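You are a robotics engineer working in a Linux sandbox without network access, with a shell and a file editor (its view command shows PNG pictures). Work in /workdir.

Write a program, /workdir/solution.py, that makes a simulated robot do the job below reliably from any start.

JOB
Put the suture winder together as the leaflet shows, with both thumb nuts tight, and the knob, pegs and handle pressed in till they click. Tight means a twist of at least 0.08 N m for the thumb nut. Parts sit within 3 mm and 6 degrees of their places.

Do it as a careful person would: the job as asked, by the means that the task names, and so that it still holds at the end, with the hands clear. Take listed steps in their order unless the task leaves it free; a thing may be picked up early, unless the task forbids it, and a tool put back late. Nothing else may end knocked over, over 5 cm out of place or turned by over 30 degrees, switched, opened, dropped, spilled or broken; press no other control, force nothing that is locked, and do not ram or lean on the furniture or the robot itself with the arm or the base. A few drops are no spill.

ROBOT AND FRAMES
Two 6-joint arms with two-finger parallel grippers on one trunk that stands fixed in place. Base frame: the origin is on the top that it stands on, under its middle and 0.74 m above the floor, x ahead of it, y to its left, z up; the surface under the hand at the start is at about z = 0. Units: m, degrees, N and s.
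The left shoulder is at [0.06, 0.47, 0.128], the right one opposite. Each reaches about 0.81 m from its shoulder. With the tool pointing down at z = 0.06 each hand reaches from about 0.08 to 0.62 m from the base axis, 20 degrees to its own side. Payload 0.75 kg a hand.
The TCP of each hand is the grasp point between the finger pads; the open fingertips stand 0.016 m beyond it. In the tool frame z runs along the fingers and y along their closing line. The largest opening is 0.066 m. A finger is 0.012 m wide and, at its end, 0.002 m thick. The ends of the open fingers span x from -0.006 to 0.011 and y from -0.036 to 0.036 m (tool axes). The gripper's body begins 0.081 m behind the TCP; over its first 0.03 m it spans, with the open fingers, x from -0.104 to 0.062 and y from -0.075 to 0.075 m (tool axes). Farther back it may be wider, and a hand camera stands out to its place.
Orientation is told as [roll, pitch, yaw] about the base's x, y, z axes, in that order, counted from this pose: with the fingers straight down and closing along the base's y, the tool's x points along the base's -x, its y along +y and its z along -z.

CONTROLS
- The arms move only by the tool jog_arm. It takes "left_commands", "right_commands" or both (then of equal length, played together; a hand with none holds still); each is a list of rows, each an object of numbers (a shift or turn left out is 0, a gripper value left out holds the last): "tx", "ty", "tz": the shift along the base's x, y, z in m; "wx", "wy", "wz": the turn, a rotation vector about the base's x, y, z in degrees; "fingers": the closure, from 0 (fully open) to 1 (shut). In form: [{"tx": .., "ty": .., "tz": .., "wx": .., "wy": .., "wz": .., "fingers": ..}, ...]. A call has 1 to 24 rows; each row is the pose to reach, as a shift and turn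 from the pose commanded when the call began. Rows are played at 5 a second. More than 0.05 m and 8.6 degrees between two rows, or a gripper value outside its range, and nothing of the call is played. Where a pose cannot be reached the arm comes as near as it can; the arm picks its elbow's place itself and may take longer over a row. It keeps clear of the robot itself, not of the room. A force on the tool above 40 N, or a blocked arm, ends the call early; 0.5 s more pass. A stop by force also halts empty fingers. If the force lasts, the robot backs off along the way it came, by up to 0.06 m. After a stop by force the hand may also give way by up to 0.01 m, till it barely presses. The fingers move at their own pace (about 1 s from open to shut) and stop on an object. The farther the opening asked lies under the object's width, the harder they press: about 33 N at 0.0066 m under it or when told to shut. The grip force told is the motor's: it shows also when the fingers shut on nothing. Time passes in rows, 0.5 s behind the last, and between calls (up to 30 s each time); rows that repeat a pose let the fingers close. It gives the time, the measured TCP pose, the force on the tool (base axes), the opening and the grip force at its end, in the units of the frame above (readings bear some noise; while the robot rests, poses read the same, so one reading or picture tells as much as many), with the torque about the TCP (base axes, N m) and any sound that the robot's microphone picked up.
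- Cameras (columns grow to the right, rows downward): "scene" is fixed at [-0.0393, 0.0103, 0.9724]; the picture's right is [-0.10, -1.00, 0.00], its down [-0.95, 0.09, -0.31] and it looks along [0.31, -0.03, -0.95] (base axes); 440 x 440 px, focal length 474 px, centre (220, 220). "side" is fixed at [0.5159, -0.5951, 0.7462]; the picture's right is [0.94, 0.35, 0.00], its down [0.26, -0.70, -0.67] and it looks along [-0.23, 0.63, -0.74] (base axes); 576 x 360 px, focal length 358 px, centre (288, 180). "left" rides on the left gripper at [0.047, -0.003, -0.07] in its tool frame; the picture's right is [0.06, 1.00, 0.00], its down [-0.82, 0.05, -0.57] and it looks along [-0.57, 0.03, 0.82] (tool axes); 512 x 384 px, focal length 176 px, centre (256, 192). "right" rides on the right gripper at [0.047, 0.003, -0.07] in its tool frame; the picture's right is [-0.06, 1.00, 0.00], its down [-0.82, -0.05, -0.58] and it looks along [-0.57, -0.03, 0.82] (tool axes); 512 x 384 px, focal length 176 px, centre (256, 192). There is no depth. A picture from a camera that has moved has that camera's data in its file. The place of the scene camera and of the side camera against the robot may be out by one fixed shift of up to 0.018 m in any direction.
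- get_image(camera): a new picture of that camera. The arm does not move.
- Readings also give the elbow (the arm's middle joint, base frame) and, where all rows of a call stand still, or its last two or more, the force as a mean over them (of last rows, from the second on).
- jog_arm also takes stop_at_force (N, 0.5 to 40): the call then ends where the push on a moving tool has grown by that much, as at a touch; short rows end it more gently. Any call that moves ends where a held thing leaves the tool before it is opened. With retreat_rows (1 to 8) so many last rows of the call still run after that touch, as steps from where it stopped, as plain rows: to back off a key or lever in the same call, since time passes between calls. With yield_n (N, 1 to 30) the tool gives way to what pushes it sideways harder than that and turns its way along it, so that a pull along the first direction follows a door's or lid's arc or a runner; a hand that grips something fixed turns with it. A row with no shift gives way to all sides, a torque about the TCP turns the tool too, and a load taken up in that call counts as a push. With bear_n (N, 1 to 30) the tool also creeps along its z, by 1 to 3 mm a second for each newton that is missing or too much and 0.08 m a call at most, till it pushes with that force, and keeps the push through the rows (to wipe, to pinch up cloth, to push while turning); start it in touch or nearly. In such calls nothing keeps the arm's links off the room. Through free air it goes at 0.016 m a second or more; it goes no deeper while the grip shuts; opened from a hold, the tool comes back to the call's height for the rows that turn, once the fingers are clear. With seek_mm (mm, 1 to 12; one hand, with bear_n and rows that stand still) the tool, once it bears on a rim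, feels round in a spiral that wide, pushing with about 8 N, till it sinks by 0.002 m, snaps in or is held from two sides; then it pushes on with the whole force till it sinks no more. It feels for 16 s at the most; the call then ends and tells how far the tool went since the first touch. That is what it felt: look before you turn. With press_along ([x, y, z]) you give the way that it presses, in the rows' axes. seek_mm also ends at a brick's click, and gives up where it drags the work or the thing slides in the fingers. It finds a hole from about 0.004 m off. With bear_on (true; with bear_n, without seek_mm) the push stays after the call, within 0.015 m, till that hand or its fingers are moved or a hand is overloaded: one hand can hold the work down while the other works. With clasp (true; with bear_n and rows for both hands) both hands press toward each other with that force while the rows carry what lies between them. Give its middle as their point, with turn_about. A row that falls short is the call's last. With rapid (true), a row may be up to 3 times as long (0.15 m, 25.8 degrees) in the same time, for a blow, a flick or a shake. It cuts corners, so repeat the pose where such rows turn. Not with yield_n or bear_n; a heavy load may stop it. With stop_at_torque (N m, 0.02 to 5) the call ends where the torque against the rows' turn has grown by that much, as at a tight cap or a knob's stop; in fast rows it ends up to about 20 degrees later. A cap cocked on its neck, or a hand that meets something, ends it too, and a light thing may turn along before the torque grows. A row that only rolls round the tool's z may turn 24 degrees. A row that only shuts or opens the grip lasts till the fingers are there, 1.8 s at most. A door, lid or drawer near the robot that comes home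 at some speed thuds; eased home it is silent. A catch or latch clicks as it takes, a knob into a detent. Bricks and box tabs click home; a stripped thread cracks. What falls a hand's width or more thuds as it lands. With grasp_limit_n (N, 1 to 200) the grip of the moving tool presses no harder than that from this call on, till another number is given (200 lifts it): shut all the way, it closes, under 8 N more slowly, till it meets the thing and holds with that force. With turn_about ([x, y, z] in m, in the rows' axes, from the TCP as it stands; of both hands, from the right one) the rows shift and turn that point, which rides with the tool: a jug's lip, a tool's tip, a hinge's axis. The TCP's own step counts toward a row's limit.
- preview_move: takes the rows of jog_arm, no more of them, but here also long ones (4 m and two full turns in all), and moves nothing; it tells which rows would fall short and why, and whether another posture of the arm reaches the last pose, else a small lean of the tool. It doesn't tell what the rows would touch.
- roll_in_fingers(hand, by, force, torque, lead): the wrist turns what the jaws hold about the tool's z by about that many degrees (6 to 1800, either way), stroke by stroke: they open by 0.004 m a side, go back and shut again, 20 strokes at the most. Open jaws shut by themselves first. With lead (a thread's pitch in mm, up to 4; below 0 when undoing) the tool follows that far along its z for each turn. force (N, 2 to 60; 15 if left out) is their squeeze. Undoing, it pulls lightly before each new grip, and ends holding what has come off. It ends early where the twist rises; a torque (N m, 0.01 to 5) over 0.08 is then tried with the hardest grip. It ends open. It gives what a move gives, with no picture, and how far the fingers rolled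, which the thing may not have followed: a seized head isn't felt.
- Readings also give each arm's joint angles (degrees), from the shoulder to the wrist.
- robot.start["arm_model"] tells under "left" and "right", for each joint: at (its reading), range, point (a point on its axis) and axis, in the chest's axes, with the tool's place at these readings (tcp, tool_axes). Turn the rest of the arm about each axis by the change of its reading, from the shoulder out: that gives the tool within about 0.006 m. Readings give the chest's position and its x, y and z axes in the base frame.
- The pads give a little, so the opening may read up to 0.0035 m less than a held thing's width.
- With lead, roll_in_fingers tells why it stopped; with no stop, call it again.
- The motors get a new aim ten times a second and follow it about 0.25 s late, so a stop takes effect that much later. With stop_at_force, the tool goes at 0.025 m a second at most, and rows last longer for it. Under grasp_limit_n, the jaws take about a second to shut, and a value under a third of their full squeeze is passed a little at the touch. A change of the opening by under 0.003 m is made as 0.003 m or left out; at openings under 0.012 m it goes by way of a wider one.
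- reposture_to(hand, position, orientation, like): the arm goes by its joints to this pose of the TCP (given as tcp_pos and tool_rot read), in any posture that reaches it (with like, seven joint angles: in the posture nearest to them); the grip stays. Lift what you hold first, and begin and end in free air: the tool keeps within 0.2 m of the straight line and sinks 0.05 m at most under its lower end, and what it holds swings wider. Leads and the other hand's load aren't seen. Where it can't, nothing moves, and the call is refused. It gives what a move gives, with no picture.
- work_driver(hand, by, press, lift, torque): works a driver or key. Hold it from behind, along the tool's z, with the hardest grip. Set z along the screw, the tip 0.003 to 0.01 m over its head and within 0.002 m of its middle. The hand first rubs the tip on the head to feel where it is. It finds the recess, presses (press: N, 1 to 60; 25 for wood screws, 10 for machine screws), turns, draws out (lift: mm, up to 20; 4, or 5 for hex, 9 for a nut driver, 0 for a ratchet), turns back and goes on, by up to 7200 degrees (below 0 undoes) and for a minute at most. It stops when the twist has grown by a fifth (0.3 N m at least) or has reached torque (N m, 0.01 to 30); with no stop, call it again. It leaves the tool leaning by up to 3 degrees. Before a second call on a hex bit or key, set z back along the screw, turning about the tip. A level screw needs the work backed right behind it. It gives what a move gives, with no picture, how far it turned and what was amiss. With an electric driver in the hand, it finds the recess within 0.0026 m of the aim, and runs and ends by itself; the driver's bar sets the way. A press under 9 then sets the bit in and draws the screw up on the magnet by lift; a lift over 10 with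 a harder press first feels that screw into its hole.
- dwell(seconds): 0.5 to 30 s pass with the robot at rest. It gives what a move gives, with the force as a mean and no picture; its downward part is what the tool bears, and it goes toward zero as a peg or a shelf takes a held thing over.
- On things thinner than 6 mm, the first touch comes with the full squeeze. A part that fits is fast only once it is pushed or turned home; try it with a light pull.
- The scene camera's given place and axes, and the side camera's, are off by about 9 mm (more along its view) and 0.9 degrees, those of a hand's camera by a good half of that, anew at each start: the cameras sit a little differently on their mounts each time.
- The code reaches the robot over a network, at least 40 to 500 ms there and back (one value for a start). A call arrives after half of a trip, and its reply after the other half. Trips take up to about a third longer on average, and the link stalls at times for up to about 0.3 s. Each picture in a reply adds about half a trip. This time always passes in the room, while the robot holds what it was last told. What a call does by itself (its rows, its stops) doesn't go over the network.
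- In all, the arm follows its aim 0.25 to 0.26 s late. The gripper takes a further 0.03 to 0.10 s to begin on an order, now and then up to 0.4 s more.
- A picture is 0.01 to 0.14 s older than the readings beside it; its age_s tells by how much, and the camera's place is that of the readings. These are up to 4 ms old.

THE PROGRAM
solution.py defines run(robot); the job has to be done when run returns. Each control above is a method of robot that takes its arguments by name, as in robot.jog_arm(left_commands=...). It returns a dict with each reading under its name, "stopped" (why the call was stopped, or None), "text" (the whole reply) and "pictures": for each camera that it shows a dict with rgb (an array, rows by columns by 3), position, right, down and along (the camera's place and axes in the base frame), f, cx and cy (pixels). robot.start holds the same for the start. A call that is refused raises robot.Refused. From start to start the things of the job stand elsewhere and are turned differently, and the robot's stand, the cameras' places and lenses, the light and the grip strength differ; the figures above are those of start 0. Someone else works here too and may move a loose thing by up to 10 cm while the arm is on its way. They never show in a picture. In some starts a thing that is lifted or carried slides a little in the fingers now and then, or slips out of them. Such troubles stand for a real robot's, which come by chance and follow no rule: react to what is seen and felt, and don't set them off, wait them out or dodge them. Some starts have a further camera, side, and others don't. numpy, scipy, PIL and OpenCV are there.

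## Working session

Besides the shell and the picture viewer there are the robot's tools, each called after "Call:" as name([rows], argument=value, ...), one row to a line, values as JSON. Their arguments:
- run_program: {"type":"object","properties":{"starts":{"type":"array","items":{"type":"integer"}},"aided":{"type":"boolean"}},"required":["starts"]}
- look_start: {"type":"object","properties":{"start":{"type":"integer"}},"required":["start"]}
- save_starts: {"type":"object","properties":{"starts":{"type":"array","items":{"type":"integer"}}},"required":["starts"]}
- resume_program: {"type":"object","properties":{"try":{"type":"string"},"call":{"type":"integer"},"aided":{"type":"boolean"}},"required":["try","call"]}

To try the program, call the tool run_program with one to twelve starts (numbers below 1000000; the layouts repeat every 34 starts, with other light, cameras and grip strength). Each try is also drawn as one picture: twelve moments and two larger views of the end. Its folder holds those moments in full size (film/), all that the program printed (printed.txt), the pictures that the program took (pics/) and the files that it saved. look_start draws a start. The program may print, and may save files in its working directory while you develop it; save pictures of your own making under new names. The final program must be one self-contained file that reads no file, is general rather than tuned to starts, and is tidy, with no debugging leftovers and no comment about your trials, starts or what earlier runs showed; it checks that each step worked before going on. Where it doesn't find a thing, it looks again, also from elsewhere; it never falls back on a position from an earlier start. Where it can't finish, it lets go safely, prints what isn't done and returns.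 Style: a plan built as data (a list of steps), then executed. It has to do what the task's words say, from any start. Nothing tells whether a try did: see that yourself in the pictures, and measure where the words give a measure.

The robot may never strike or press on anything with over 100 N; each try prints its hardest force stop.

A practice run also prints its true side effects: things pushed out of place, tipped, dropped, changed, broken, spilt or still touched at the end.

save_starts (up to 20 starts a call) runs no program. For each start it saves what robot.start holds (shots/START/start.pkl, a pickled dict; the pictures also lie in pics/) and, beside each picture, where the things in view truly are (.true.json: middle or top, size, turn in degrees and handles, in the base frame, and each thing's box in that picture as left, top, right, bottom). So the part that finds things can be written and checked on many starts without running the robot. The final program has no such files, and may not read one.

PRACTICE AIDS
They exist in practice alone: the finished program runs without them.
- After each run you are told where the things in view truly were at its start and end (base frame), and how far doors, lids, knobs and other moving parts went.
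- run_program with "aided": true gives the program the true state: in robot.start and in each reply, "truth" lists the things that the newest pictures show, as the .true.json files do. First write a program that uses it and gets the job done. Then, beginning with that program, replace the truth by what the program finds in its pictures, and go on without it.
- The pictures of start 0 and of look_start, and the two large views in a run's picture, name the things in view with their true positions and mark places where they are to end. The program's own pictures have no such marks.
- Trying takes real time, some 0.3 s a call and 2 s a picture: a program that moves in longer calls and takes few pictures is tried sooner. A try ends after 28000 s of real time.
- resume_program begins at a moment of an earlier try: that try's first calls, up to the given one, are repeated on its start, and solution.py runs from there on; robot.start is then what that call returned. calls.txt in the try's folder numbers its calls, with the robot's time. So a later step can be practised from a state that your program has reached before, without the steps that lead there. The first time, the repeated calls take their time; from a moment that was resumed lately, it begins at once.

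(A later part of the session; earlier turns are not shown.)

```bash
cd /workdir; cat src/i_grip.py; cat dev/harness.py | head -150; cat dev/main.py | head -120; cat dev/opts.py
```

```text
# ---------------------------------------------------------------- choosing how to hold a part

@dataclass(eq=False)
class Grip:
    """A part's pose in the tool's axes, and its width between the fingers."""
    hold: np.ndarray
    width: float


def grips(height, width, slants, depth=None, step=360):
    """Grips over a part's diameter, with its axis slanted against the fingers.

    The middles of the fingertips stand at `height` on the axis, or beside it so that they reach `depth` past it.
    """
    found = []
    for slant in sorted({sign * slant * DEG for slant in slants for sign in (-1, 1)}):
        beside = 0 if depth is None else np.sign(slant) * (depth - 5 * abs(np.cos(slant)))
        hold = pose(FINGERTIP, ry(slant) @ TOOL_DOWN) @ at_mm(-beside, 0, -height)
        found += [Grip(hold @ spin, width * MM) for spin in spins(step)]
    return found


def end_grips(length, depth):
    """Grips from end to end of a part, with the fingertips `depth` past its axis."""
    return [Grip(at_mm(3, 0, 16 - depth, rx(side * 90 * DEG)) @ at_mm(0, 0, -length / 2), length * MM)
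            for side in (-1, 1)]


# Grips for fitting a part, and further ones that only do for moving it to where it can be taken anew.
GRIPS = {
    "reel": end_grips(21, -27),
    "axle": grips(61.5, 24, (40, 50, 60, 70), depth=3) + grips(63.5, 24, (80, 90), depth=3),
    "knob": grips(8.5, 24, (40, 50, 60, 70, 85), depth=4.5),
    "roller": grips(4, 24, (0, 15)) + grips(5.5, 24, (30, 45)),
    "winding wheel": grips(18, 26, (0, 15, 30), step=20),
    "crank wheel": grips(18, 26, (0, 15, 30), step=20),
    "nut": grips(4.5, 22, (0, 15, 30, 45)),
    "peg": grips(22, 7, (0, 15), depth=5) + grips(26, 7, (30, 45), depth=5) + grips(36, 7, (45, 55), depth=2.5),
    "handle": grips(26, 16, (45, 52, 60, 85), depth=5.5) + grips(33, 16, (45, 52, 60), depth=5.5),
}
SPARE_GRIPS = {
    "reel": end_grips(21, -34),
    "axle": grips(61, 24, (0, 20, 105, 120, 135), depth=2.5) + grips(40, 7.8, (60, 75, 90, 105, 120), depth=2.5),
    "knob": grips(8.5, 24, (0, 20, 100, 120, 140, 160, 180), depth=3) + end_grips(18, 1),
    "roller": grips(10, 24, range(0, 181, 20), depth=5) + end_grips(20, -5),
    "winding wheel": grips(21, 26, (20, 45), depth=2, step=20),
    "crank wheel": grips(21, 26, (20, 45), depth=2, step=20),
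    "nut": grips(6, 22, range(0, 181, 20), depth=4) + end_grips(12, -4),
    "peg": [grip for height in (12, 31, 50) for grip in grips(height, 7, range(50, 131, 20), depth=2.3)],
    "handle": grips(28, 16, range(45, 136, 15), depth=3) + end_grips(44, 3.5),
}
NUT_MIDDLE = np.array([0, 0, 11]) * MM
SCREWING = {tilt: Grip(pose(NUT_MIDDLE, ry(tilt * DEG) @ TOOL_DOWN) @ at_mm(0, 0, -7.5), 22 * MM)
            for tilt in range(-16, 17, 4)}
TURNS = {kind: spins({"winding wheel": 180, "crank wheel": 360}.get(kind, 10)) for kind in GRIPS}


def strain(postures, tools):
    """How awkward postures are: the tool far from upright, or joints near their limits."""
    near = np.exp(-np.minimum(postures - LOWEST, HIGHEST - postures).clip(0) / (10 * DEG)) @ [1, 1, 2, 1, 1, 0.5]
    return np.arccos(-tools[..., 2, 2].clip(-1, 1)) ** 2 + near + 0.1 * abs(postures[..., 3])


@dataclass(eq=False)
class Stance:
    """An arm's way to hold a part at a site; `away` leads from there to where the hand hovers."""
    arm: Arm
    grip: Grip
    tool: np.ndarray
    away: np.ndarray
    opening: float
    cost: float

    def hover(self):
        return backward(self.arm.hand, shifted(self.tool, self.away))


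NO_STANCE = Stance(None, None, None, None, 0.0, np.inf)


class Site:
    """Where a part is to be taken or left, with the obstacles for each arm that may do it.

    The open fingers need `slack` on each side. `away` leads to where the hand hovers: a shift, or a distance back
    along the fingers.
    """

    def __init__(self, kind, frame, obstacles, slack, away):
        self.kind, self.frame, self.obstacles, self.slack, self.away = kind, frame, obstacles, slack, away
        self.choices, self.best = functools.cache(self.choices), functools.cache(self.best)

    def raised(self, height):
        return Site(self.kind, shifted(self.frame, height * EZ), self.obstacles, self.slack, self.away)

    def choices(self, arm, grip):
        """Tool poses, ways out, postures and costs for each turn round the part's axis, whatever is in the way."""
        tools = self.frame @ TURNS[self.kind] @ inverse(grip.hold)
        aways = -self.away * tools[:, :3, 2] if np.isscalar(self.away) else np.tile(self.away, (len(tools), 1))
        postures = backward(arm.hand, shifted(tools[:, None], aways[:, None] * np.c_[[0, 0.3, 0.65, 1]]))
        usable = (leeway(postures).min(1) > 2 * DEG) & (abs(np.diff(postures, axis=1)).max((1, 2)) < 0.6)
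        return tools, aways, postures, np.where(usable, strain(postures, tools[:, None]).mean(1), np.inf)

    def bound(self, arm, grip):
        return self.choices(arm, grip)[3].min()

    def best(self, arm, grip):
        tools, aways, postures, costs = self.choices(arm, grip)
        opening = min(grip.width + 2 * self.slack, FULL_OPENING)
        balls, obstacles, best = hand_balls(opening), self.obstacles[arm], NO_STANCE
        for k in np.argsort(costs):
            if costs[k] + 0.1 >= best.cost:
                break
            middles, radii = arm_balls(arm.hand, postures[k], balls)
            fingers = radii < 0.011
            far = obstacles.gaps(middles[:, ~fingers], radii[~fingers]).min()
            if far < 3 * MM:
                continue
            shut = carry(tools[k], hand_balls(grip.width)[fingers[:len(balls)], :3])
            near = obstacles.gaps(np.stack([shut, *middles[:2, fingers]]), radii[fingers]).min()
            cost = costs[k] + 1.5 * np.exp(-near / (2 * MM)) + 3 * np.exp(-far / (5 * MM))
            if near > 0.3 * MM and cost < best.cost:
                best = Stance(arm, grip, tools[k], aways[k], opening, cost)
        return best

    def stances(self, grips):
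        """The best stance for each arm and grip that has one, the cheapest first."""
        found = (self.best(arm, grip) for arm in self.obstacles for grip in grips)
        return sorted((stance for stance in found if stance is not NO_STANCE), key=lambda stance: stance.cost)

    def match(self, stances, worst=np.inf):
        """The easiest carry between here and one of some stances elsewhere: its cost and its two stances."""
        best = (np.inf, None, None)
        for there in stances:
            choice = (there.arm, there.grip)
            if there.cost < worst and there.arm in self.obstacles and there.cost + self.bound(*choice) < worst:
                if there.cost + self.best(*choice).cost < worst:
                    worst = there.cost + self.best(*choice).cost
                    best = (worst, self.best(*choice), there)
        return best
# dev only: call counting, state snapshots, truth seeding
class Proxy:
    def __init__(s,r,n=0): s.r=r;s.n=n;s.start=r.start;s.Refused=r.Refused;s.log=[];s.tag='';s.time=0
    def __getattr__(s,k):
        f=getattr(s.r,k)
        def g(**a):
            s.n+=1;o=f(**a);s.last=o;s.time=o.get('time',s.time)
            s.log.append((s.n,s.tag,k,a,{x:y for x,y in o.items() if x not in('pictures',)}));return o
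        return g
def get_state(w):
    nm=lambda p:None if p is None else getattr(p,'name',None) or p.hand
    return dict(n=w.robot.n,cov=w.belief.covariance.copy(),things={n:(t.known,nm(t.parent),t.local.copy(),{k:v for k,v in vars(t).items() if isinstance(v,(bool,int,float,str))}) for n,t in w.things.items()},
        arms={n:dict(err=a.errors.angles.copy(),play=a.play.angles.copy(),cam=a.camera.local.copy(),held=nm(a.held),rest={k:getattr(a,k) for k in('joints','aim','opening','told_mount','extra_lags','gains')}) for n,a in w.arms.items()})
def set_state(w,S):
    look={**w.things,**w.arms,None:None};w.belief.covariance=S['cov'].copy()
    for n,(k,p,l,x) in S['things'].items(): t=w.things[n];vars(t).update(x);t.known,t.parent,t.local=k,look[p],l.copy()
    for n,d in S['arms'].items():
        a=w.arms[n];a.errors.angles=d['err'].copy();a.play.angles=d['play'].copy();a.camera.local=d['cam'].copy();a.held=look[d['held']]
        for k,v in d['rest'].items(): setattr(a,k,v.copy() if hasattr(v,'copy') else v)
    w.robot.n=S['n']
def snap(w,tag):
    pickle.dump(get_state(w),open(f'state_{tag}.pkl','wb'));open('snaps.txt','a').write(f'{tag}@{w.robot.n} ')
def resumed(robot,path,start):
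    r=Proxy(robot);r.start=pickle.load(open(f'/workdir/shots/{start%34}/start.pkl','rb'));w=World(r);set_state(w,pickle.load(open(path,'rb')));return w
SHOTS=[]
_shoot=World.shoot
def shoot_logged(self,arm):
    sh=_shoot(self,arm)
    if isinstance(self.robot,Proxy): SHOTS.append((self.robot.tag,arm.hand,sh.picture.rgb.astype(np.uint8),sh.picture.told,sh.picture.f,get_state(self)))
    return sh
World.shoot=shoot_logged
def save_logs(w): pickle.dump(dict(shots=SHOTS,calls=w.robot.log),open('log.pkl','wb'))
def start_no(): return int(os.getcwd().split('start')[-1].split('_')[0])
def seed_truth(w,s):
    TF=true_frames(truth(s%34))
    for n,T in TF.items(): w.things[n].put(None,T,spread_of((.5,.5,.1),(.05,.05,.5)))
    if 'leaflet' not in TF: w.things['leaflet'].put(None,at_mm(-300,0,0,rz(90*DEG)),spread_of(1,1))
    B=w.things['block'].frame()
    if 'first peg' not in TF: w.things['first peg'].put(None,B@at_mm(0,0,7),spread_of(1,1))
    if 'second peg' not in TF:
        x=carry(inverse(B),w.things['first peg'].middle())[0]
        w.things['second peg'].put(None,B@at_mm(0 if abs(x)>.02 else -45,0,7),spread_of(1,1))
def old_shot(entry):
    """(world, shot) as they were when a logged picture was taken"""
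    tag,hand,rgb,told,f,S=entry;fk=Fake(0);w=World(Proxy(fk));set_state(w,S)
    data=dict(rgb=rgb,f=f,cx=256,cy=192,position=told[:3,3],right=told[:3,0],down=told[:3,1],along=told[:3,2])
    a=w.arms[hand];p=Picture(data);p.balance(a.gains);return w,Shot(a,p,a.joints,a.opening,w.robot_parts(a))
exec(open('/workdir/dev/fake.py').read())
def begin(robot):
    w=World(Proxy(robot))
    for a in w.arms.values(): a.take_aim(np.r_[a.joints[0],PARKED[a.hand][1:5],a.joints[5]])
    for a in w.arms.values(): w.park(a)
    seed_truth(w,start_no())
    for a in w.arms.values():
        sg=SIDES[a.hand]
        for k,(f,lean) in enumerate(((-90,0),(0,30),(170,15),(60,30))):
            q=w.viewpoint(a,w.things['base'].middle(),.25,f*sg*DEG,lean*DEG)
            if q is None: continue
            w.travel(a,q);sh=w.shoot(a);w.measure_fingers(sh);w.measure(sh,w.things['base'])
        w.park(a)
    return w
def brief(o,h):
    return '%s F%s op%.1f ff%.0f | %s'%((np.array(o[h+'_tcp_pos'])*1000).round(1),np.array(o.get(h+'_mean force',o[h+'_force'])).round(1),o[h+'_opening']*1000,o[h+'_finger_force'],o['stopped'])
def log(*a): print(' '.join(str(round(float(x),2) if isinstance(x,float) else x) for x in a).replace('np.float64',''))
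def state(h,t,tag=''):
    a=t.parent;s,o=h.progress(t);print(tag,'short %.1f off %.1f'%(s/MM,o/MM),'F',a.force.round(0),'op %.1f'%(a.opening/MM),a.reply['stopped'] or '')
def said(a):
    T=a['text'];print('   >>',' | '.join(l for l in T.split('\n') if not any(k in l[:24] for k in('left_','right_','chest','joints allow','stops so far')))[:520])
MOVES=[]
_follow=Arm.follow
def follow_logged(self,postures,pace=.04,opening=None,learn=True):
    j0,a0,x0=self.joints.copy(),self.aim.copy(),self.extra_lags.copy();want=np.atleast_2d(postures)-self.errors.angles-self.play.angles
    _follow(self,postures,pace,opening,learn)
    if learn: MOVES.append(dict(hand=self.hand,j0=j0,a0=a0,want=want,j1=self.joints.copy(),a1=self.aim.copy(),pace=pace,x0=x0,n=self.robot.n if isinstance(self.robot,Proxy) else 0))
Arm.follow=follow_logged
def save_logs(w): pickle.dump(dict(shots=SHOTS,calls=w.robot.log,moves=MOVES),open('log.pkl','wb'))

def tru(w,name):
    k=THINGS[name];T=[t for t in w.robot.last.get('truth',[]) if KIND[t['name']]==k]
    if not T: return None
    t=min(T,key=lambda t:norm(np.array(t['centre'])-w.things[name].middle()));return carry(inverse(w.things['base'].frame()),t['centre'])/MM,t.get('yaw')

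import builtins
def to_file():
    F=open('dev.txt','w',buffering=1)
    def pr(*a,**k):
        t=' '.join(map(str,a));F.write(t+'\n')
        if t.startswith(('Mishap','Giving','Not done','Traceback','calls','Skipping','The ')): builtins.print(t)
    globals()['print']=pr

def rebuild(S,k):
    """world as at shot k, with shots 0..k"""
    w,_=old_shot(S[k]);shots=[]
    for e in S[:k+1]:
        w2,sh=old_shot(e);a=w.arms[sh.arm.hand];shots.append(Shot(a,sh.picture,sh.joints.copy(),sh.opening,sh.robot_parts))
    return w,shots
import traceback
_run=run
_World=World
LAST={}
def run(robot):
    to_file();r=Proxy(robot);t0=time.time()
    class W(_World):
        def __init__(s,rb): super().__init__(rb);LAST['w']=s
    globals()['World']=W
    depth=[0]
    for m in('mount','tighten'):
        def wrap_(f):
            def g(self,name,**k):
                r.tag=name;log('==',f.__name__,name,'call',r.n,'shot',len(SHOTS),'t %.0f'%r.time,'real %.0f'%(time.time()-t0))
                depth[0]+=1
                try: f(self,name,**k)
                except Trouble as t:
                    if depth[0]>1: raise
                    print('Giving (dev goes on):',t);let_go(self)
                finally: depth[0]-=1
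            return g
        setattr(Fitter,m,wrap_(getattr(Fitter,m)))
    try: _run(r)
    except Exception: print(traceback.format_exc()[-1500:])
    finally:
        save_logs(LAST['w']);print('calls',r.n,'shots',len(SHOTS),'real %.0f cpu %.0f'%(time.time()-t0,time.process_time()))
if os.path.exists('/workdir/dev/opts.py'): exec(open('/workdir/dev/opts.py').read())
# fault injection by start number
FAULTS=eval(open('/workdir/dev/faults.txt').read()).get(start_no(),{})
if 'only' in FAULTS: PLAN=tuple(p for p in PLAN if p[1] in FAULTS['only'] and (p[0]=='mount' or FAULTS.get('tighten')))
def drop(self,thing):
    arm=thing.parent;print('The fault: dropping',thing.name,(thing.middle()/MM).round());arm.set_fingers(min(arm.opening+12*MM,FULL_OPENING));arm.check_hold({'stopped':'left the tool'})
_pick=Hands.pick_up
def pick(self,thing,stance):
    _pick(self,thing,stance)
    if FAULTS.get(thing.name)=='lift':
        del FAULTS[thing.name];stance.arm.slide(shifted(stance.arm.frame(),[.004,.008,0]));drop(self,thing)
Hands.pick_up=pick
BIAS={}
_home=Fitter.home
def home(self,thing):
    f,s=_home(self,thing);return shifted(f,BIAS.get(thing.name,np.zeros(3))),s
Fitter.home=home
_line=Fitter.line_up
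def line(self,thing,offset=0.0):
    f=FAULTS.pop(thing.name,'') if FAULTS.get(thing.name) not in('lift','carry') else ''
    if f=='hover':
        a=thing.parent;a.slide(shifted(a.frame(),[-.008,-.008,.012]));drop(self,thing)
    if isinstance(f,tuple):
        ang=np.random.default_rng(start_no()+len(thing.name)).uniform(0,6.3);BIAS[thing.name]=rz(ang)@[f[0]*MM,0,0];log('fault',thing.name,BIAS[thing.name]/MM,f[1])
    out=_line(self,thing,offset)
    if isinstance(f,tuple):
        thing.put(thing.parent,shifted(thing.frame(),-f[1]*MM*EZ),IN_FINGERS);out=shifted(out,f[1]*MM*EZ)
    return out
Fitter.line_up=line
_sq=Fitter.square_up
def sq(self,thing): BIAS.pop(thing.name,0);_sq(self,thing)
Fitter.square_up=sq
_press=Fitter.press
def press(self,thing):
    if thing.name in FAULTS.get('jam',[]):
        FAULTS['jam'].remove(thing.name);log('fault jam [] ');return False
    return _press(self,thing)
Fitter.press=press
_follow2=Arm.follow
def follow2(self,postures,pace=.04,opening=None,learn=True):
    t=self.held
    if t and FAULTS.get(t.name)=='carry' and pace>.025 and norm(t.middle()[:2]-forward(self.hand,np.atleast_2d(postures)[-1])[:2,3])>.05:
        del FAULTS[t.name];way=np.vstack([self.posture(),postures]);way=np.vstack([np.linspace(a,b,30) for a,b in zip(way,way[1:])])
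        P=forward(self.hand,way)[:,:3,3];s=np.r_[0,np.cumsum(norm_of(np.diff(P,axis=0)))]
        u=np.random.default_rng(start_no()*31+len(t.name)).uniform(.35,1);k=max(1,int(np.searchsorted(s,u*s[-1])))
        _follow2(self,way[1:k+1],pace,None,False);at=t.middle();self.set_fingers(min(self.opening+12*MM,FULL_OPENING));self.robot.dwell(seconds=1.0)
        T=[x for x in self.robot.get_image(camera='scene').get('truth',[]) if KIND[x['name']]==t.kind]
        x=min(T,key=lambda x:norm(np.array(x['centre'])-at)) if T else None;B=inverse(LAST['w'].things['base'].frame())
        print('The fault: dropping',t.name,(carry(B,at)/MM).round(),'->',x and ((carry(B,x['centre'])/MM).round(),(np.array(x['centre'])/MM).round(),x['tilt']))
        self.check_hold({'stopped':'left the tool'})
    return _follow2(self,postures,pace,opening,learn)
Arm.follow=follow2
_fetch=Hands.fetch
def fetch2(self,thing,target):
    if FAULTS.get(thing.name)=='flip':
        del FAULTS[thing.name];print('The fault: flipping',thing.name);thing.put(None,thing.end_for_end(thing.frame()),AT_REST);thing.reversible=False
        out=_fetch(self,thing,target);thing.reversible=True;return out
    return _fetch(self,thing,target)
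Hands.fetch=fetch2
_gauge=Fitter.gauge
def gauge2(self,nut,arm):
    h=_gauge(self,nut,arm);T=[(x['centre'][2],x['tilt']) for x in self.world.robot.last.get('truth',[]) if x['name']=='thumb nut' and norm(np.array(x['centre'])-nut.middle())<.02];log('   true',T);return h
Fitter.gauge=gauge2
```

```bash
cd /workdir; ls runs | tail -15; grep -n "LOOKS" -A14 src/d_parts.py | sed -n 1,60p | cut -c1-170; grep -n "def resting" -A16 src/*.py | cut -c1-170; tail -60 runs/054_start4/dev.txt | cut -c1-170
```

```text
051_start68
052_start1
052_start2
052_start3
052_start4
052_start5
052_start6
052_start7
052_start8
053_start5
053_start8
054_start1
054_start4
054_start6
054_start7
src/h2_find.py:39:def resting(kind, tilt=None):
src/h2_find.py-40-    """The pose in which a thing rests at a tilt, with its patch over the origin."""
src/h2_find.py-41-    tilt = next(iter(LOOKS[kind].tilts)) if tilt is None else tilt
src/h2_find.py-42-    rotation = ry(tilt * DEG)
src/h2_find.py-43-    lowest = (SHAPES[kind].skin(0.002)[0] @ rotation[2]).min() if tilt else 0
src/h2_find.py-44-    return pose(-np.r_[(rotation @ LOOKS[kind].anchor)[:2] * MM, lowest], rotation)
src/h2_find.py-45-
src/h2_find.py-46-
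src/h2_find.py-47-NESTS = {
src/h2_find.py-48-    "reel": ("rest", [at_mm(-10.5, 40, 54.5, ry(90 * DEG))]),
src/h2_find.py-49-    "axle": ("rest", [at_mm(9, -50, 21.8, ry(-90 * DEG))]),
src/h2_find.py-50-    "knob": ("rest", [at_mm(40.2, -48.8, 21.5, ry(90 * DEG))]),
src/h2_find.py-51-    "peg": ("block", [at_mm(x, 0, 7) for x in BLOCK_HOLES]),
src/h2_find.py-52-}
src/h2_find.py-53-KEY_HOLES = {"winding wheel": np.array([(-PEG_CIRCLE, 0, 13), (PEG_CIRCLE, 0, 13)]) * MM,
src/h2_find.py-54-             "crank wheel": np.array([(HANDLE_CIRCLE, 0, 13)]) * MM}
src/h2_find.py-55-
  twins [1.71, 1.1]
== mount first nut call 295 shot 69 t 612 real 405
   put down inf
Mishap with the first nut: there is no place to put the first nut down.
   put down inf
Mishap with the first nut: there is no place to put the first nut down.
   put down inf
Mishap with the first nut: there is no place to put the first nut down.
   put down inf
Mishap with the first nut: there is no place to put the first nut down.
   put down inf
Mishap with the first nut: there is no place to put the first nut down.
   put down inf
Mishap with the first nut: there is no place to put the first nut down.
   put down inf
Mishap with the first nut: there is no place to put the first nut down.
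Mishap with the first nut: the first nut won't go into its place.
find base 1 [(1.99,[406,-20,40])]
  twins [1.71, 1.11]
== mount first nut call 298 shot 70 t 627 real 420
   put down inf
Mishap with the first nut: there is no place to put the first nut down.
   put down inf
Mishap with the first nut: there is no place to put the first nut down.
   put down inf
Mishap with the first nut: there is no place to put the first nut down.
   put down inf
Mishap with the first nut: there is no place to put the first nut down.
   put down inf
Mishap with the first nut: there is no place to put the first nut down.
   put down inf
Mishap with the first nut: there is no place to put the first nut down.
   put down inf
Mishap with the first nut: there is no place to put the first nut down.
Mishap with the first nut: the first nut won't go into its place.
find base 1 [(1.98,[406,-17,40])]
  twins [1.67, 1.09]
== mount first nut call 300 shot 71 t 637 real 433
   put down inf
Mishap with the first nut: there is no place to put the first nut down.
   put down inf
Mishap with the first nut: there is no place to put the first nut down.
   put down inf
Mishap with the first nut: there is no place to put the first nut down.
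   put down inf
Mishap with the first nut: there is no place to put the first nut down.
   put down inf
Mishap with the first nut: there is no place to put the first nut down.
   put down inf
Mishap with the first nut: there is no place to put the first nut down.
   put down inf
Mishap with the first nut: there is no place to put the first nut down.
Mishap with the first nut: the first nut won't go into its place.
Giving (dev goes on): the first nut won't get tight
   put down inf
The left hand isn't clear: there is no place to put the first nut down.
Done: tighten the first nut.
   put down inf
The left hand isn't clear: there is no place to put the first nut down.
calls 301 shots 71 real 447 cpu 117
```

```bash
cd /workdir; cat src/h2_find.py | cut -c1-160
```

```text
# ---------------------------------------------------------------- finding things

def spins(step, full=360):
    return pose(rotation=rz(np.radians(np.arange(0, full, step))))


@dataclass
class Look:
    """A thing's most telling patch: its paint, radius and middle (mm); and the tilts at which the thing can rest,
    the usual one first, each with the span of turns on the table that look different; and the turn after which
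    it looks nearly the same."""
    paint: str
    size: float
    anchor: tuple
    tilts: dict
    twin: float = 360


LOOKS = {
    "base": Look("blue", 100, (0, 0, 14), {0: 360}, 180),
    "leaflet": Look("blue", 30, (80, -71, 44), {0: 360}),
    "rest": Look("wood", 85, (0, 0, 10), {0: 360}, 90),
    "block": Look("wood", 35, (0, 0, 14), {0: 180}),
    "reel": Look("black", 30, (0, 0, 10.5), {90: 180, 0: 1}),
    "axle": Look("black", 11, (0, 0, 61), {80.8: 360, 180: 1}),
    "knob": Look("red", 11, (0, 0, 9), {90: 360, 0: 1, 180: 1}, 180),
    "roller": Look("white", 12, (0, 0, 10), {0: 1, 90: 180}),
    "winding wheel": Look("white", 41, (0, 0, 10), {0: 1}),
    "crank wheel": Look("red", 36, (0, 0, 10), {0: 1}),
    "nut": Look("brass", 11, (0, 0, 6), {0: 1, 90: 180}),
    "peg": Look("steel", 10, (0, 0, 31), {90: 180}),
    "handle": Look("black", 11, (0, 0, 28), {90: 360}, 180),
}


@functools.cache
def resting(kind, tilt=None):
    """The pose in which a thing rests at a tilt, with its patch over the origin."""
    tilt = next(iter(LOOKS[kind].tilts)) if tilt is None else tilt
    rotation = ry(tilt * DEG)
    lowest = (SHAPES[kind].skin(0.002)[0] @ rotation[2]).min() if tilt else 0
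    return pose(-np.r_[(rotation @ LOOKS[kind].anchor)[:2] * MM, lowest], rotation)


NESTS = {
    "reel": ("rest", [at_mm(-10.5, 40, 54.5, ry(90 * DEG))]),
    "axle": ("rest", [at_mm(9, -50, 21.8, ry(-90 * DEG))]),
    "knob": ("rest", [at_mm(40.2, -48.8, 21.5, ry(90 * DEG))]),
    "peg": ("block", [at_mm(x, 0, 7) for x in BLOCK_HOLES]),
}
KEY_HOLES = {"winding wheel": np.array([(-PEG_CIRCLE, 0, 13), (PEG_CIRCLE, 0, 13)]) * MM,
             "crank wheel": np.array([(HANDLE_CIRCLE, 0, 13)]) * MM}


def likeness(hues, paint):
    """How likely hues are for a paint, with room for odd ones."""
    return (1 + misfit(hues, paint) / 6) ** -4.5 / PAINT_SPREAD.prod(1)[paint]


def alike(thing, frame, other):
    """Whether two poses have a thing at about the same spot with its axis the same way."""
    return frame[:3, 2] @ other[:3, 2] > 0.85 and norm(carry(frame - other, thing.shape.middle)) < 0.012


class Scan:
    """A picture set against all that is expected in it, to find what isn't."""

    def __init__(self, shot, bodies):
        self.shot, self.picture, self.eye = shot, shot.picture, shot.frame()
        self.view, self.hues = inverse(self.eye), hue(shot.picture.smooth)
        pixels = np.mgrid[1:self.picture.size[1]:3, 1:self.picture.size[0]:3][::-1].transpose(1, 2, 0)
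        self.rays = self.picture.rays(pixels)
        self.depth, self.paint = np.full(pixels.shape[:2], np.inf), np.full(pixels.shape[:2], PAINT["any"])
        self.expect(bodies)

    def expect(self, bodies):
        depth, paint = (found.reshape(self.depth.shape) for found in cast(bodies, self.rays.reshape(-1, 3)))
        self.paint, self.depth = np.where(depth < self.depth, paint, self.paint), np.minimum(depth, self.depth)

    def at(self, points, margin=0.004):
        """For points in the robot's axes: whether they can be seen, their hues, and the paint expected there."""
        seen = points @ self.view[:3, :3].T + self.view[:3, 3]
        pixels = self.picture.project(seen)
        column, row = np.moveaxis((pixels + 0.5).clip(0, self.picture.size - 1).astype(int), -1, 0)
        behind, depth = self.paint[row // 3, column // 3], self.depth[row // 3, column // 3]
        visible = (seen[..., 2] > 0.02) & self.picture.inside(pixels, 1) & (seen[..., 2] < depth + margin)
        return visible & (behind != PAINT["mask"]), self.hues[row, column], behind

    def chances(self, points, paints, margin=0.004):
        """The chances that points show the paints, what is expected behind them, or something else; 0 if hidden."""
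        visible, hues, behind = self.at(points, margin)
        chances = np.array([likeness(hues, paints), likeness(hues, behind) + 0.3 * likeness(hues, PAINT["table"]),
                            0.5 * likeness(hues, PAINT["any"])])
        return chances * (visible / chances.sum(0))

    def template(self, shape, frame):
        """Points on the face that a shape shows, their paints, and points just outside its outline."""
        local = self.view @ frame
        corners = self.picture.project(carry(local, shape.skin(shape.radius / 4)[0]))
        low, high = (corner.clip(-60, self.picture.size + 60) for corner in (corners.min(0), corners.max(0)))
        step = max(np.sqrt((high - low).prod() / 300), 0.8)
        pixels = np.stack(np.meshgrid(*(np.arange(a - 2.5 * step, b + 3 * step, step) for a, b in zip(low, high))), -1)
        rays = self.picture.rays(pixels)
        depth, paint = (a.reshape(rays.shape[:2]) for a in cast([(shape, local)], rays.reshape(-1, 3)))
        depth = np.minimum(depth, 9.0)
        near, far = (cv2.erode(depth, np.ones((size, size))) for size in (3, 5))
        inside, halo = (depth < 9) & (paint != PAINT["mask"]), (far < 9) & (near == 9)
        return (carry(self.eye, rays[inside] * depth[inside, None]), paint[inside],
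                carry(self.eye, rays[halo] * far[halo, None]))

    def agreement(self, template, moves, lonely):
        """How well a template, moved in each of some ways, agrees with the picture, and how much of it is seen.

        `lonely` is how much it counts that its surroundings look as expected.
        """
        points, paints, halo = template
        if len(points) < 6 or len(halo) < 6:
            return np.zeros((2, len(moves)))
        own, usual, odd = self.chances(carry(moves, points), paints).mean(-1)
        more, _, clutter = self.chances(carry(moves, halo), np.bincount(paints).argmax()).mean(-1)
        return np.array([own - lonely * (more + clutter), own + usual + odd])


class Finder:
    """Searches some pictures for things."""

    CELL = 0.005

    def __init__(self, world, shots, things):
        self.world, self.sought = world, list(things)
        self.scans = [Scan(shot, world.bodies(shot, things)) for shot in shots]
        self.grid = np.mgrid[tuple(slice(*span, self.CELL) for span in Obstacles.WALLS.T)].transpose(1, 2, 0)
        self.heights = np.zeros(self.grid.shape[:2])
        self.usable = np.min([norm_of(self.grid - shoulder[:2]) for shoulder in SHOULDERS.values()], 0) < 0.75
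        self.usable &= norm_of(self.grid) > 0.065
        for (x, y, _), (back, radius) in itertools.product(SHOULDERS.values(), ((0, 0.12), (0.13, 0.09))):
            self.usable &= norm_of(self.grid - (x - back, y)) > radius
        for thing in world.known():
            if thing not in things and not isinstance(thing.parent, Arm):
                self.pile(thing)

    def cells(self, points):
        return tuple(((points[..., :2] - self.grid[0, 0]) / self.CELL + 0.5).astype(int)
                     .clip(0, np.array(self.heights.shape) - 1).T)

    def pile(self, thing):
        if thing.kind == "leaflet":
            local = carry(inverse(thing.frame()), np.dstack([self.grid, 0 * self.heights]))
            self.usable &= (abs(local[..., :2]) > thing.shape.high[:2] + 0.003).any(-1)
        else:
            points = thing.points()
            np.maximum.at(self.heights, self.cells(points), points[:, 2])
            self.usable[self.cells(points)] &= thing.shape.radius > 0.04

    def seeds(self, kind, count):
        """Spots where the pictures agree on a patch of the thing's paint and size."""
        look, votes = LOOKS[kind], np.zeros((2, *self.heights.shape))
        points = np.dstack([self.grid, self.heights + carry(resting(kind), np.array(look.anchor) * MM)[2]])
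        for scan in self.scans:
            chances = scan.chances(points, PAINT[look.paint], 0.01)
            votes += np.array([chances[0], chances.sum(0)]) / norm_of(points - scan.eye[:3, 3]).clip(0.15)
        votes, size = self.usable * votes[0] / (votes[1] + 1), 0.5 * look.size * MM / self.CELL
        merit = cv2.GaussianBlur(votes, (0, 0), size) - cv2.GaussianBlur(votes, (0, 0), 2.2 * size)
        for _ in range(count):
            best = np.unravel_index(merit.argmax(), merit.shape)
            if merit[best] < 0.015:
                return
            merit[norm_of(self.grid - self.grid[best]) < 2 * look.size * MM] = 0
            yield np.r_[self.grid[best], self.heights[best]]

    def views(self, shape, frame, count):
        """The scans that show the most of a shape."""
        points = carry(frame, shape.skin(shape.radius / 2)[0])
        merits = [scan.at(points)[0].mean() ** 2 / (norm(points.mean(0) - scan.eye[:3, 3]) + 0.1)
                  for scan in self.scans]
        return [self.scans[k] for k in np.argsort(merits)[::-1][:count] if merits[k] > 0.1]

    def climb(self, kind, frame, scans, reach, swing, lonely=1.0):
        """Shifts and turns a pose on the table to where it agrees best with the scans; gives its score too."""
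        templates = [scan.template(SHAPES[kind], frame) for scan in scans]
        middle = pose(carry(frame, np.array(LOOKS[kind].anchor) * MM))
        steps = np.array(list(itertools.product((0, -1, 1), (0, -1, 1), (0, -1, 1) if swing else (0,))))
        move, lonely = np.zeros(3), lonely * np.interp(SHAPES[kind].radius, (0.06, 0.12, 0.25), (1.5, 0.8, 0.2))
        for scale in (0.6, 0.4, 0.25, 0.12):
            tries = move + scale * steps * [reach, reach, swing]
            moves = middle @ pose(tries * [1, 1, 0], rz(tries[:, 2])) @ inverse(middle)
            total, seen = sum(scan.agreement(template, moves, lonely) for scan, template in zip(scans, templates))
            scores = total / (0.7 * seen + 0.3 * len(scans))
            move, score, best = tries[scores.argmax()], scores.max(), moves[scores.argmax()]
        return score, best @ frame

    def tried(self, kind, frames, lonely=1.0):
        """Scores of poses as they are, give or take a little."""
        return [self.climb(kind, frame, scans, 0.005, 0, lonely) for frame in frames
                if (scans := self.views(SHAPES[kind], frame, 4))]

    def anywhere(self, kind, count, views):
        """Up to `count` scored poses in which a thing may lie about, sifted by so many views."""
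        look, shape, rough, found = LOOKS[kind], SHAPES[kind], [], []
        scale = np.repeat([min(shape.radius, 0.08), 0.8], 3)
        for spot in self.seeds(kind, 2 * views):
            for order, (tilt, span) in enumerate(look.tilts.items()):
                for frame in pose(spot) @ spins(30, span) @ resting(kind, tilt):
                    scans, swing = self.views(shape, frame, 4), (span > 1) * 15 * DEG
                    if scans:
                        score, frame = self.climb(kind, frame, scans[:views], 0.7 * look.size * MM, swing)
                        rough.append((score - 0.1 * bool(order), 0.1 * bool(order), frame, scans, swing))
        for _, handicap, frame, scans, swing in sorted(rough, key=lambda entry: -entry[0]):
            if len(found) < count and all(norm(difference(frame, other) / scale) > 0.7 for _, other in found):
                for share in (1, 0.4):
                    score, frame = self.climb(kind, frame, scans, 0.4 * share * look.size * MM, share * swing)
                found.append((score - handicap, frame))
        return [(score, frame) for score, frame in found
                if shape.radius > 0.04 or self.usable[self.cells(carry(frame, shape.middle))]]

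    def merit(self, thing, score, frame):
        """Adds to a pose's score how well its edges fit, and how well the parts that nest in the thing do."""
        scans, doubt = self.views(thing.shape, frame, 3), spread_of(2 + thing.shape.radius / MM / 20, 3)
        fits = [fit(scan.picture, thing.shape, scan.view @ frame, doubt, self.world.bodies(scan.shot, self.sought))
                for scan in scans]
        guests = {other.kind for other in self.sought if NESTS.get(other.kind, ("",))[0] == thing.name}
        nested = [score for kind in guests for score, _ in self.tried(kind, frame @ np.array(NESTS[kind][1]), 0)]
        extent = 1 if thing.kind in GRIPS else min(sum(found.points for found in fits) * MM / thing.shape.radius, 1)
        return score + extent * np.mean([found.plain_share for found in fits] or 0) + 0.3 * sum(nested)

    def keyed(self, thing, frame, scans):
        """The wheel turned so that its holes lie on the dark spots."""
        frames, darkness = frame @ spins(3), 0
        for scan in scans:
            visible, hues, _ = scan.at(carry(frames, KEY_HOLES[thing.kind]))
            if visible.any():
                contrast = (np.median(hues[visible, 0]) - hues[..., 0]) * visible
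                darkness = darkness + contrast.sum(1) / norm(frame[:3, 3] - scan.eye[:3, 3])
        return frames[np.argmax(sum(np.roll(darkness, k) for k in range(-2, 3)))]

    def choose(self, thing, places, trusted):
        """The best pose for a thing, at one of some likely places or else anywhere; None if none will do.

        Where it matches a trusted pose, that tells which end of it is which. A spot where the hand has more than
        once come away empty counts for less.
        """
        look, enough = LOOKS[thing.kind], 0.65 if thing.kind == "peg" else 0.8 if thing.kind in GRIPS else 1.1
        taken = [other.middle() for other in self.world.known()
                 if other.kind == thing.kind and other not in self.sought]

        def rated(scored, bonus=0.0):
            return [(self.merit(thing, score, frame) + bonus - 0.6 * max(thing.letdowns_at(frame) - 1, 0), frame)
                    for score, frame in scored if score > -0.3
                    and all(norm((carry(frame, thing.shape.middle) - spot)[:2]) > 0.016 for spot in taken)]

        found = rated(self.tried(thing.kind, places), 0.3)
        for plenty, count, views in ((0.75 if thing.kind == "peg" else 1.75, 4, 2), (enough + 0.1, 12, 4)):
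            if max([merit for merit, _ in found], default=0) < plenty:
                found += rated(self.anywhere(thing.kind, count, views), -0.35 * (thing.kind == "peg"))
        log("find", thing.name, len(self.scans), str([(round(float(score), 2), (carry(f, thing.shape.middle) / MM).round().astype(int).tolist()) for score, f in
        merit, frame = max(found, key=lambda entry: entry[0], default=(0, None))
        if merit < enough:
            return None
        if look.twin < 360 and carry(frame, thing.shape.middle)[2] < thing.shape.radius + 0.002:
            pivot = pose(carry(frame, np.array(look.anchor) * MM))
            found = rated(self.tried(thing.kind, pivot @ spins(look.twin) @ inverse(pivot) @ frame))
            log("  twins", [round(float(m), 2) for m, _ in found])
            frame = max(found, key=lambda entry: entry[0] + 0.6 * any(alike(thing, entry[1], at) for at in trusted),
                        default=(0, frame))[1]
        return frame

    def find(self, thing, places=()):
        """Looks for a thing, first where it was, at the given places and in its nests; believes it if it is there."""
        host, nests = NESTS.get(thing.kind, ("base", []))
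        host = self.world.things[host]
        nests = [host.frame() @ nest for nest in nests if host.known]
        places = list(places) + nests
        frame = self.choose(thing, [thing.frame()] * thing.known + places, [thing.frame()] * thing.ends_known + places)
        if frame is None:
            return False
        if thing.kind == "nut" and frame[:3, 2] @ thing.frame()[:3, 2] < -0.5:
            frame = thing.end_for_end(frame)
        self.sought.remove(thing)
        scans = self.views(thing.shape, frame, 4)
        slack = 2 + thing.shape.radius / MM / 20
        nest = next((nest for nest in nests if norm(carry(nest - frame, thing.shape.middle)) < 0.01), None)
        if nest is not None and thing.kind == "peg":
            frame, slack = nest, 0.7
        thing.put(None if nest is None else host, frame, spread_of((slack, slack, 0.3), (0.1, 0.1, 4)))
        self.refine(thing, scans)
        if thing.kind in KEY_HOLES:
            thing.put(None, self.keyed(thing, thing.frame(), scans), spread_of((1, 1, 0.3), (0.1, 0.1, 4)))
            self.refine(thing, scans[:2])
        self.pile(thing)
        for scan in self.scans:
            scan.expect([(thing.shape, scan.view @ thing.frame())])
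        return True

    def refine(self, thing, scans):
        for scan in scans:
            self.world.measure(scan.shot, thing)

    def calibrate(self):
        """Learns the arms' errors and the cameras' mounts from how the base looks in each picture."""
        world, base = self.world, self.world.things["base"]
        scans, guesses = self.views(base.shape, base.frame(), len(self.scans)), []
        for scan in scans:
            frame = base.frame()
            for reach, swing in ((0.06, 10 * DEG), (0.02, 4 * DEG)):
                _, frame = self.climb("base", frame, [scan], reach, swing)
            guesses.append(scan.view @ frame)
        for _ in range(2):
            for arm in world.arms.values():
                arm.forget()
            base.put(None, base.frame(), spread_of((30, 30, 0.1), (0.05, 0.05, 5)))
            for scan in self.scans:
                world.measure_fingers(scan.shot)
            seen = set()
            for k, shot in enumerate(scan.shot for scan in scans):
                found = world.outline_fit(shot, base, shot.frame() @ guesses[k])
                good = world.believe(shot, base, found, 0.6)
                guesses[k] = found.frame if good else inverse(shot.frame()) @ base.frame()
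                seen |= {shot.arm} if good else set()
        return seen
```

```bash
cd /workdir; cat src/h3_eyes.py | cut -c1-160; cat tools/ed.py; cat dev/res_knob.py
```

```text
# ---------------------------------------------------------------- looking about

# Points on the left half of the table (x, y) and the way the camera faces there; the right arm mirrors them.
SWEEPS = (((0.52, 0.27, 0), (0.3, 0.27, 0), (0.08, 0.25, 0), (0.15, 0.02, -90), (0.42, 0.02, -90)),
          ((0.45, 0.42, 60), (0.3, 0.1, 180), (0.0, 0.2, -150), (-0.17, 0.3, -130), (-0.15, 0.1, -120)))
BASE_VIEWS = ((-90, 0), (0, 30), (170, 15), (60, 30))
SURVEY_RANGE, BASE_RANGE, CLOSE_RANGE = 0.42, 0.25, 0.16


class Eyes:
    def __init__(self, world):
        self.world, self.things, self.arms = world, world.things, list(world.arms.values())

    def view(self, arm, point, distance, facing=None, lean=15):
        """A list with the picture of a point from some distance; empty if the arm can't get there."""
        facing = None if facing is None else facing * SIDES[arm.hand] * DEG
        posture = self.world.viewpoint(arm, point, distance, facing, lean * DEG)
        if posture is None:
            return []
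        try:
            self.world.bring(arm, posture, None if arm.held else FULL_OPENING)
        except Trouble as trouble:
            print(f"Skipping a view: {trouble}.")
            return []
        return [self.world.shoot(arm)]

    def sweep(self, spots):
        return [shot for arm in self.arms for x, y, facing in spots
                for shot in self.view(arm, np.array([x, y * SIDES[arm.hand], 0]), SURVEY_RANGE, facing, 0)]

    def close_view(self, point, distance=CLOSE_RANGE, **options):
        for arm in sorted(self.arms, key=lambda arm: norm(point - SHOULDERS[arm.hand])):
            if shots := self.view(arm, point, distance, **options):
                return shots
        return []

    def search(self, shots, names):
        """Looks for things in some pictures; gives the names of those that aren't there."""
        finder = Finder(self.world, shots, [self.things[name] for name in names])
        return [name for name in names if not finder.find(self.things[name])]

    def look_round(self):
        """Finds the base, calibrates both arms on it, and finds everything else."""
        world, base = self.world, self.things["base"]
        for arm in self.arms:
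            tool = arm.frame()
            outward = (tool[:3, 3] - SHOULDERS[arm.hand]) * [1, 1, 0]
            high = SHOULDERS[arm.hand] + min(norm(outward), 0.38) * unit(outward) + 0.21 * EZ
            arm.take_aim(backward(arm.hand, pose(high, tool[:3, :3])))
        shots, sweeps = self.sweep(SWEEPS[0]), list(SWEEPS[1:])

        def insist(names):
            while (names := self.search(shots, names)) and sweeps:
                shots.extend(self.sweep(sweeps.pop()))
            return names

        if insist(["base"]):
            raise Trouble("the base is nowhere to be seen")
        Finder(world, shots, [base]).calibrate()
        insist(["leaflet"])
        shots += [shot for arm in self.arms for facing, lean in BASE_VIEWS
                  for shot in self.view(arm, base.middle(), BASE_RANGE, facing, lean)]
        if len(Finder(world, shots, [base]).calibrate()) < len(self.arms):
            raise Trouble("the hand cameras can't make out the base")
        for name in insist([name for name in THINGS if name != "base"]):
            print(f"The {name} hasn't been seen yet.")
        self.find_pegs()

    def find_pegs(self):
        """The pegs are thin and mirror what is round them, so their block gets a closer look."""
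        block = self.things["block"]
        shots = [shot for facing in (-90, 0) * block.known
                 for shot in self.close_view(block.middle() + 0.03 * EZ, 0.19, facing=facing)]
        for shot in shots:
            self.world.track(shot, block, 0.2 * ON_TABLE)
        self.search(shots, [name for name, kind in THINGS.items() if kind == "peg"])

    def glance(self, arm):
        """Takes a picture and checks the calibration on the landmarks in it; gives those that are in place too."""
        shot = self.world.shoot(arm)
        landmarks = [self.things[name] for name in LANDMARKS if self.things[name].known]
        return shot, [thing for thing in landmarks if self.world.track(shot, thing, 0 * ON_TABLE, ON_TABLE)]

    def moved(self, shot):
        """Names of the large things that fill a good part of a picture and don't lie on its edges."""
        names = []
        for thing in (self.things[name] for name in (*LANDMARKS, "leaflet") if self.things[name].known):
            found = self.world.outline_fit(shot, thing)
            if found.points > 80 and found.share < 0.3:
                names.append(thing.name)
        return names

    def find_holes(self, wheel):
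        """Looks from two sides how a wheel on its stud is turned."""
        shots = [shot for facing in (-90, 30) for shot in self.close_view(wheel.middle(), facing=facing, lean=0)]
        if any("base" in self.moved(shot) for shot in shots):
            self.locate(self.things["base"])
        elif shots:
            finder = Finder(self.world, shots, [wheel])
            frame = nearest_turn(wheel.kind, finder.keyed(wheel, wheel.frame(), finder.scans), wheel.frame())
            log("   holes", difference(frame, wheel.frame())[5] / DEG)
            wheel.put(wheel.parent, frame, spread_of(0.3, (0.2, 0.2, 4)))
            finder.refine(wheel, finder.scans)

    def look_at(self, thing):
        """A close picture of where a thing is believed to be, from another side each time."""
        facing, thing.looks = 110 * thing.looks if thing.looks else None, thing.looks + 1
        shots = self.close_view(thing.middle().clip(None, [1, 1, 0.07]), max(CLOSE_RANGE, 1.5 * thing.shape.radius),
                                facing=facing)
        for shot in shots:
            if names := self.moved(shot):
                self.search(shots, names)
        return shots

    def locate(self, thing, places=()):
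        """Makes sure where a thing is: looks closely where it was, then round that spot, then all over."""
        def round_spot(distance, lean):
            spot = thing.middle() * [1, 1, 0]
            return [shot for facing in (-90, 90) * thing.known
                    for shot in self.close_view(spot, distance, facing=facing, lean=lean)]

        wider = [functools.partial(round_spot, 0.25, 15), functools.partial(round_spot, 0.36, 0)]
        wider += [functools.partial(self.sweep, spots) for spots in SWEEPS]
        hosts, shots = [self.things[NESTS[thing.kind][0]]] if thing.kind in NESTS else [], []
        for _ in range(4):
            if thing.known:
                aimed, close = thing.middle(), self.look_at(thing)
                shots += close
                if close and Finder(self.world, close, [thing]).find(thing, places):
                    if norm(thing.middle() - aimed) < 0.05:
                        return
                    continue
            while wider:
                shots += wider.pop(0)()
                self.search(shots, [host.name for host in hosts])
                if Finder(self.world, shots, [thing]).find(thing, places):
                    break
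            else:
                break
        thing.letdowns.clear()
        raise Trouble(f"the {thing.name} is nowhere to be seen")
def sub(p,*pairs):
    p='/workdir/src/'+p if not p.startswith('/') else p
    s=open(p).read()
    for a,b in pairs:
        if isinstance(a,tuple): i=s.index(a[0]);j=s.index(a[1],i) if a[1] else len(s);s=s[:i]+b+s[j:]
        else:
            assert a in s,(p,a);s=s.replace(a,b)
    open(p,'w').write(s)
exec(open('/workdir/dev/lib.py').read()); exec(open('/workdir/dev/harness.py').read())
def run(robot):
    RUN=f'040_start{start_no()}';L=pickle.load(open(f'/workdir/runs/{RUN}/log.pkl','rb'))
    o=robot.dwell(seconds=.5);T=o['time']
    n=max(c[0] for c in L['calls'] if c[4].get('time',1e9)<T-.5)+1
    S=[e[5] for e in L['shots'] if e[5]['n']==n][0];print('resumed at',n)
    r=Proxy(robot);r.start=pickle.load(open(f'/workdir/shots/{start_no()%34}/start.pkl','rb'));w=World(r);set_state(w,S)
    f=Fitter(w);t=w.things['knob'];arm=t.parent;arm.held_width=24*MM;f.planned=t.local
    for a in f.arms: a.read(o,a.aim)
    _s=state;globals()['state']=lambda h,t,tag='': None if 'feed' in tag else _s(h,t,tag)
    f.slide_in(t)
    print('clicked',f.clicks() or f.clamp(t))
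    f.back_off(arm);f.back_off(arm.partner)
```

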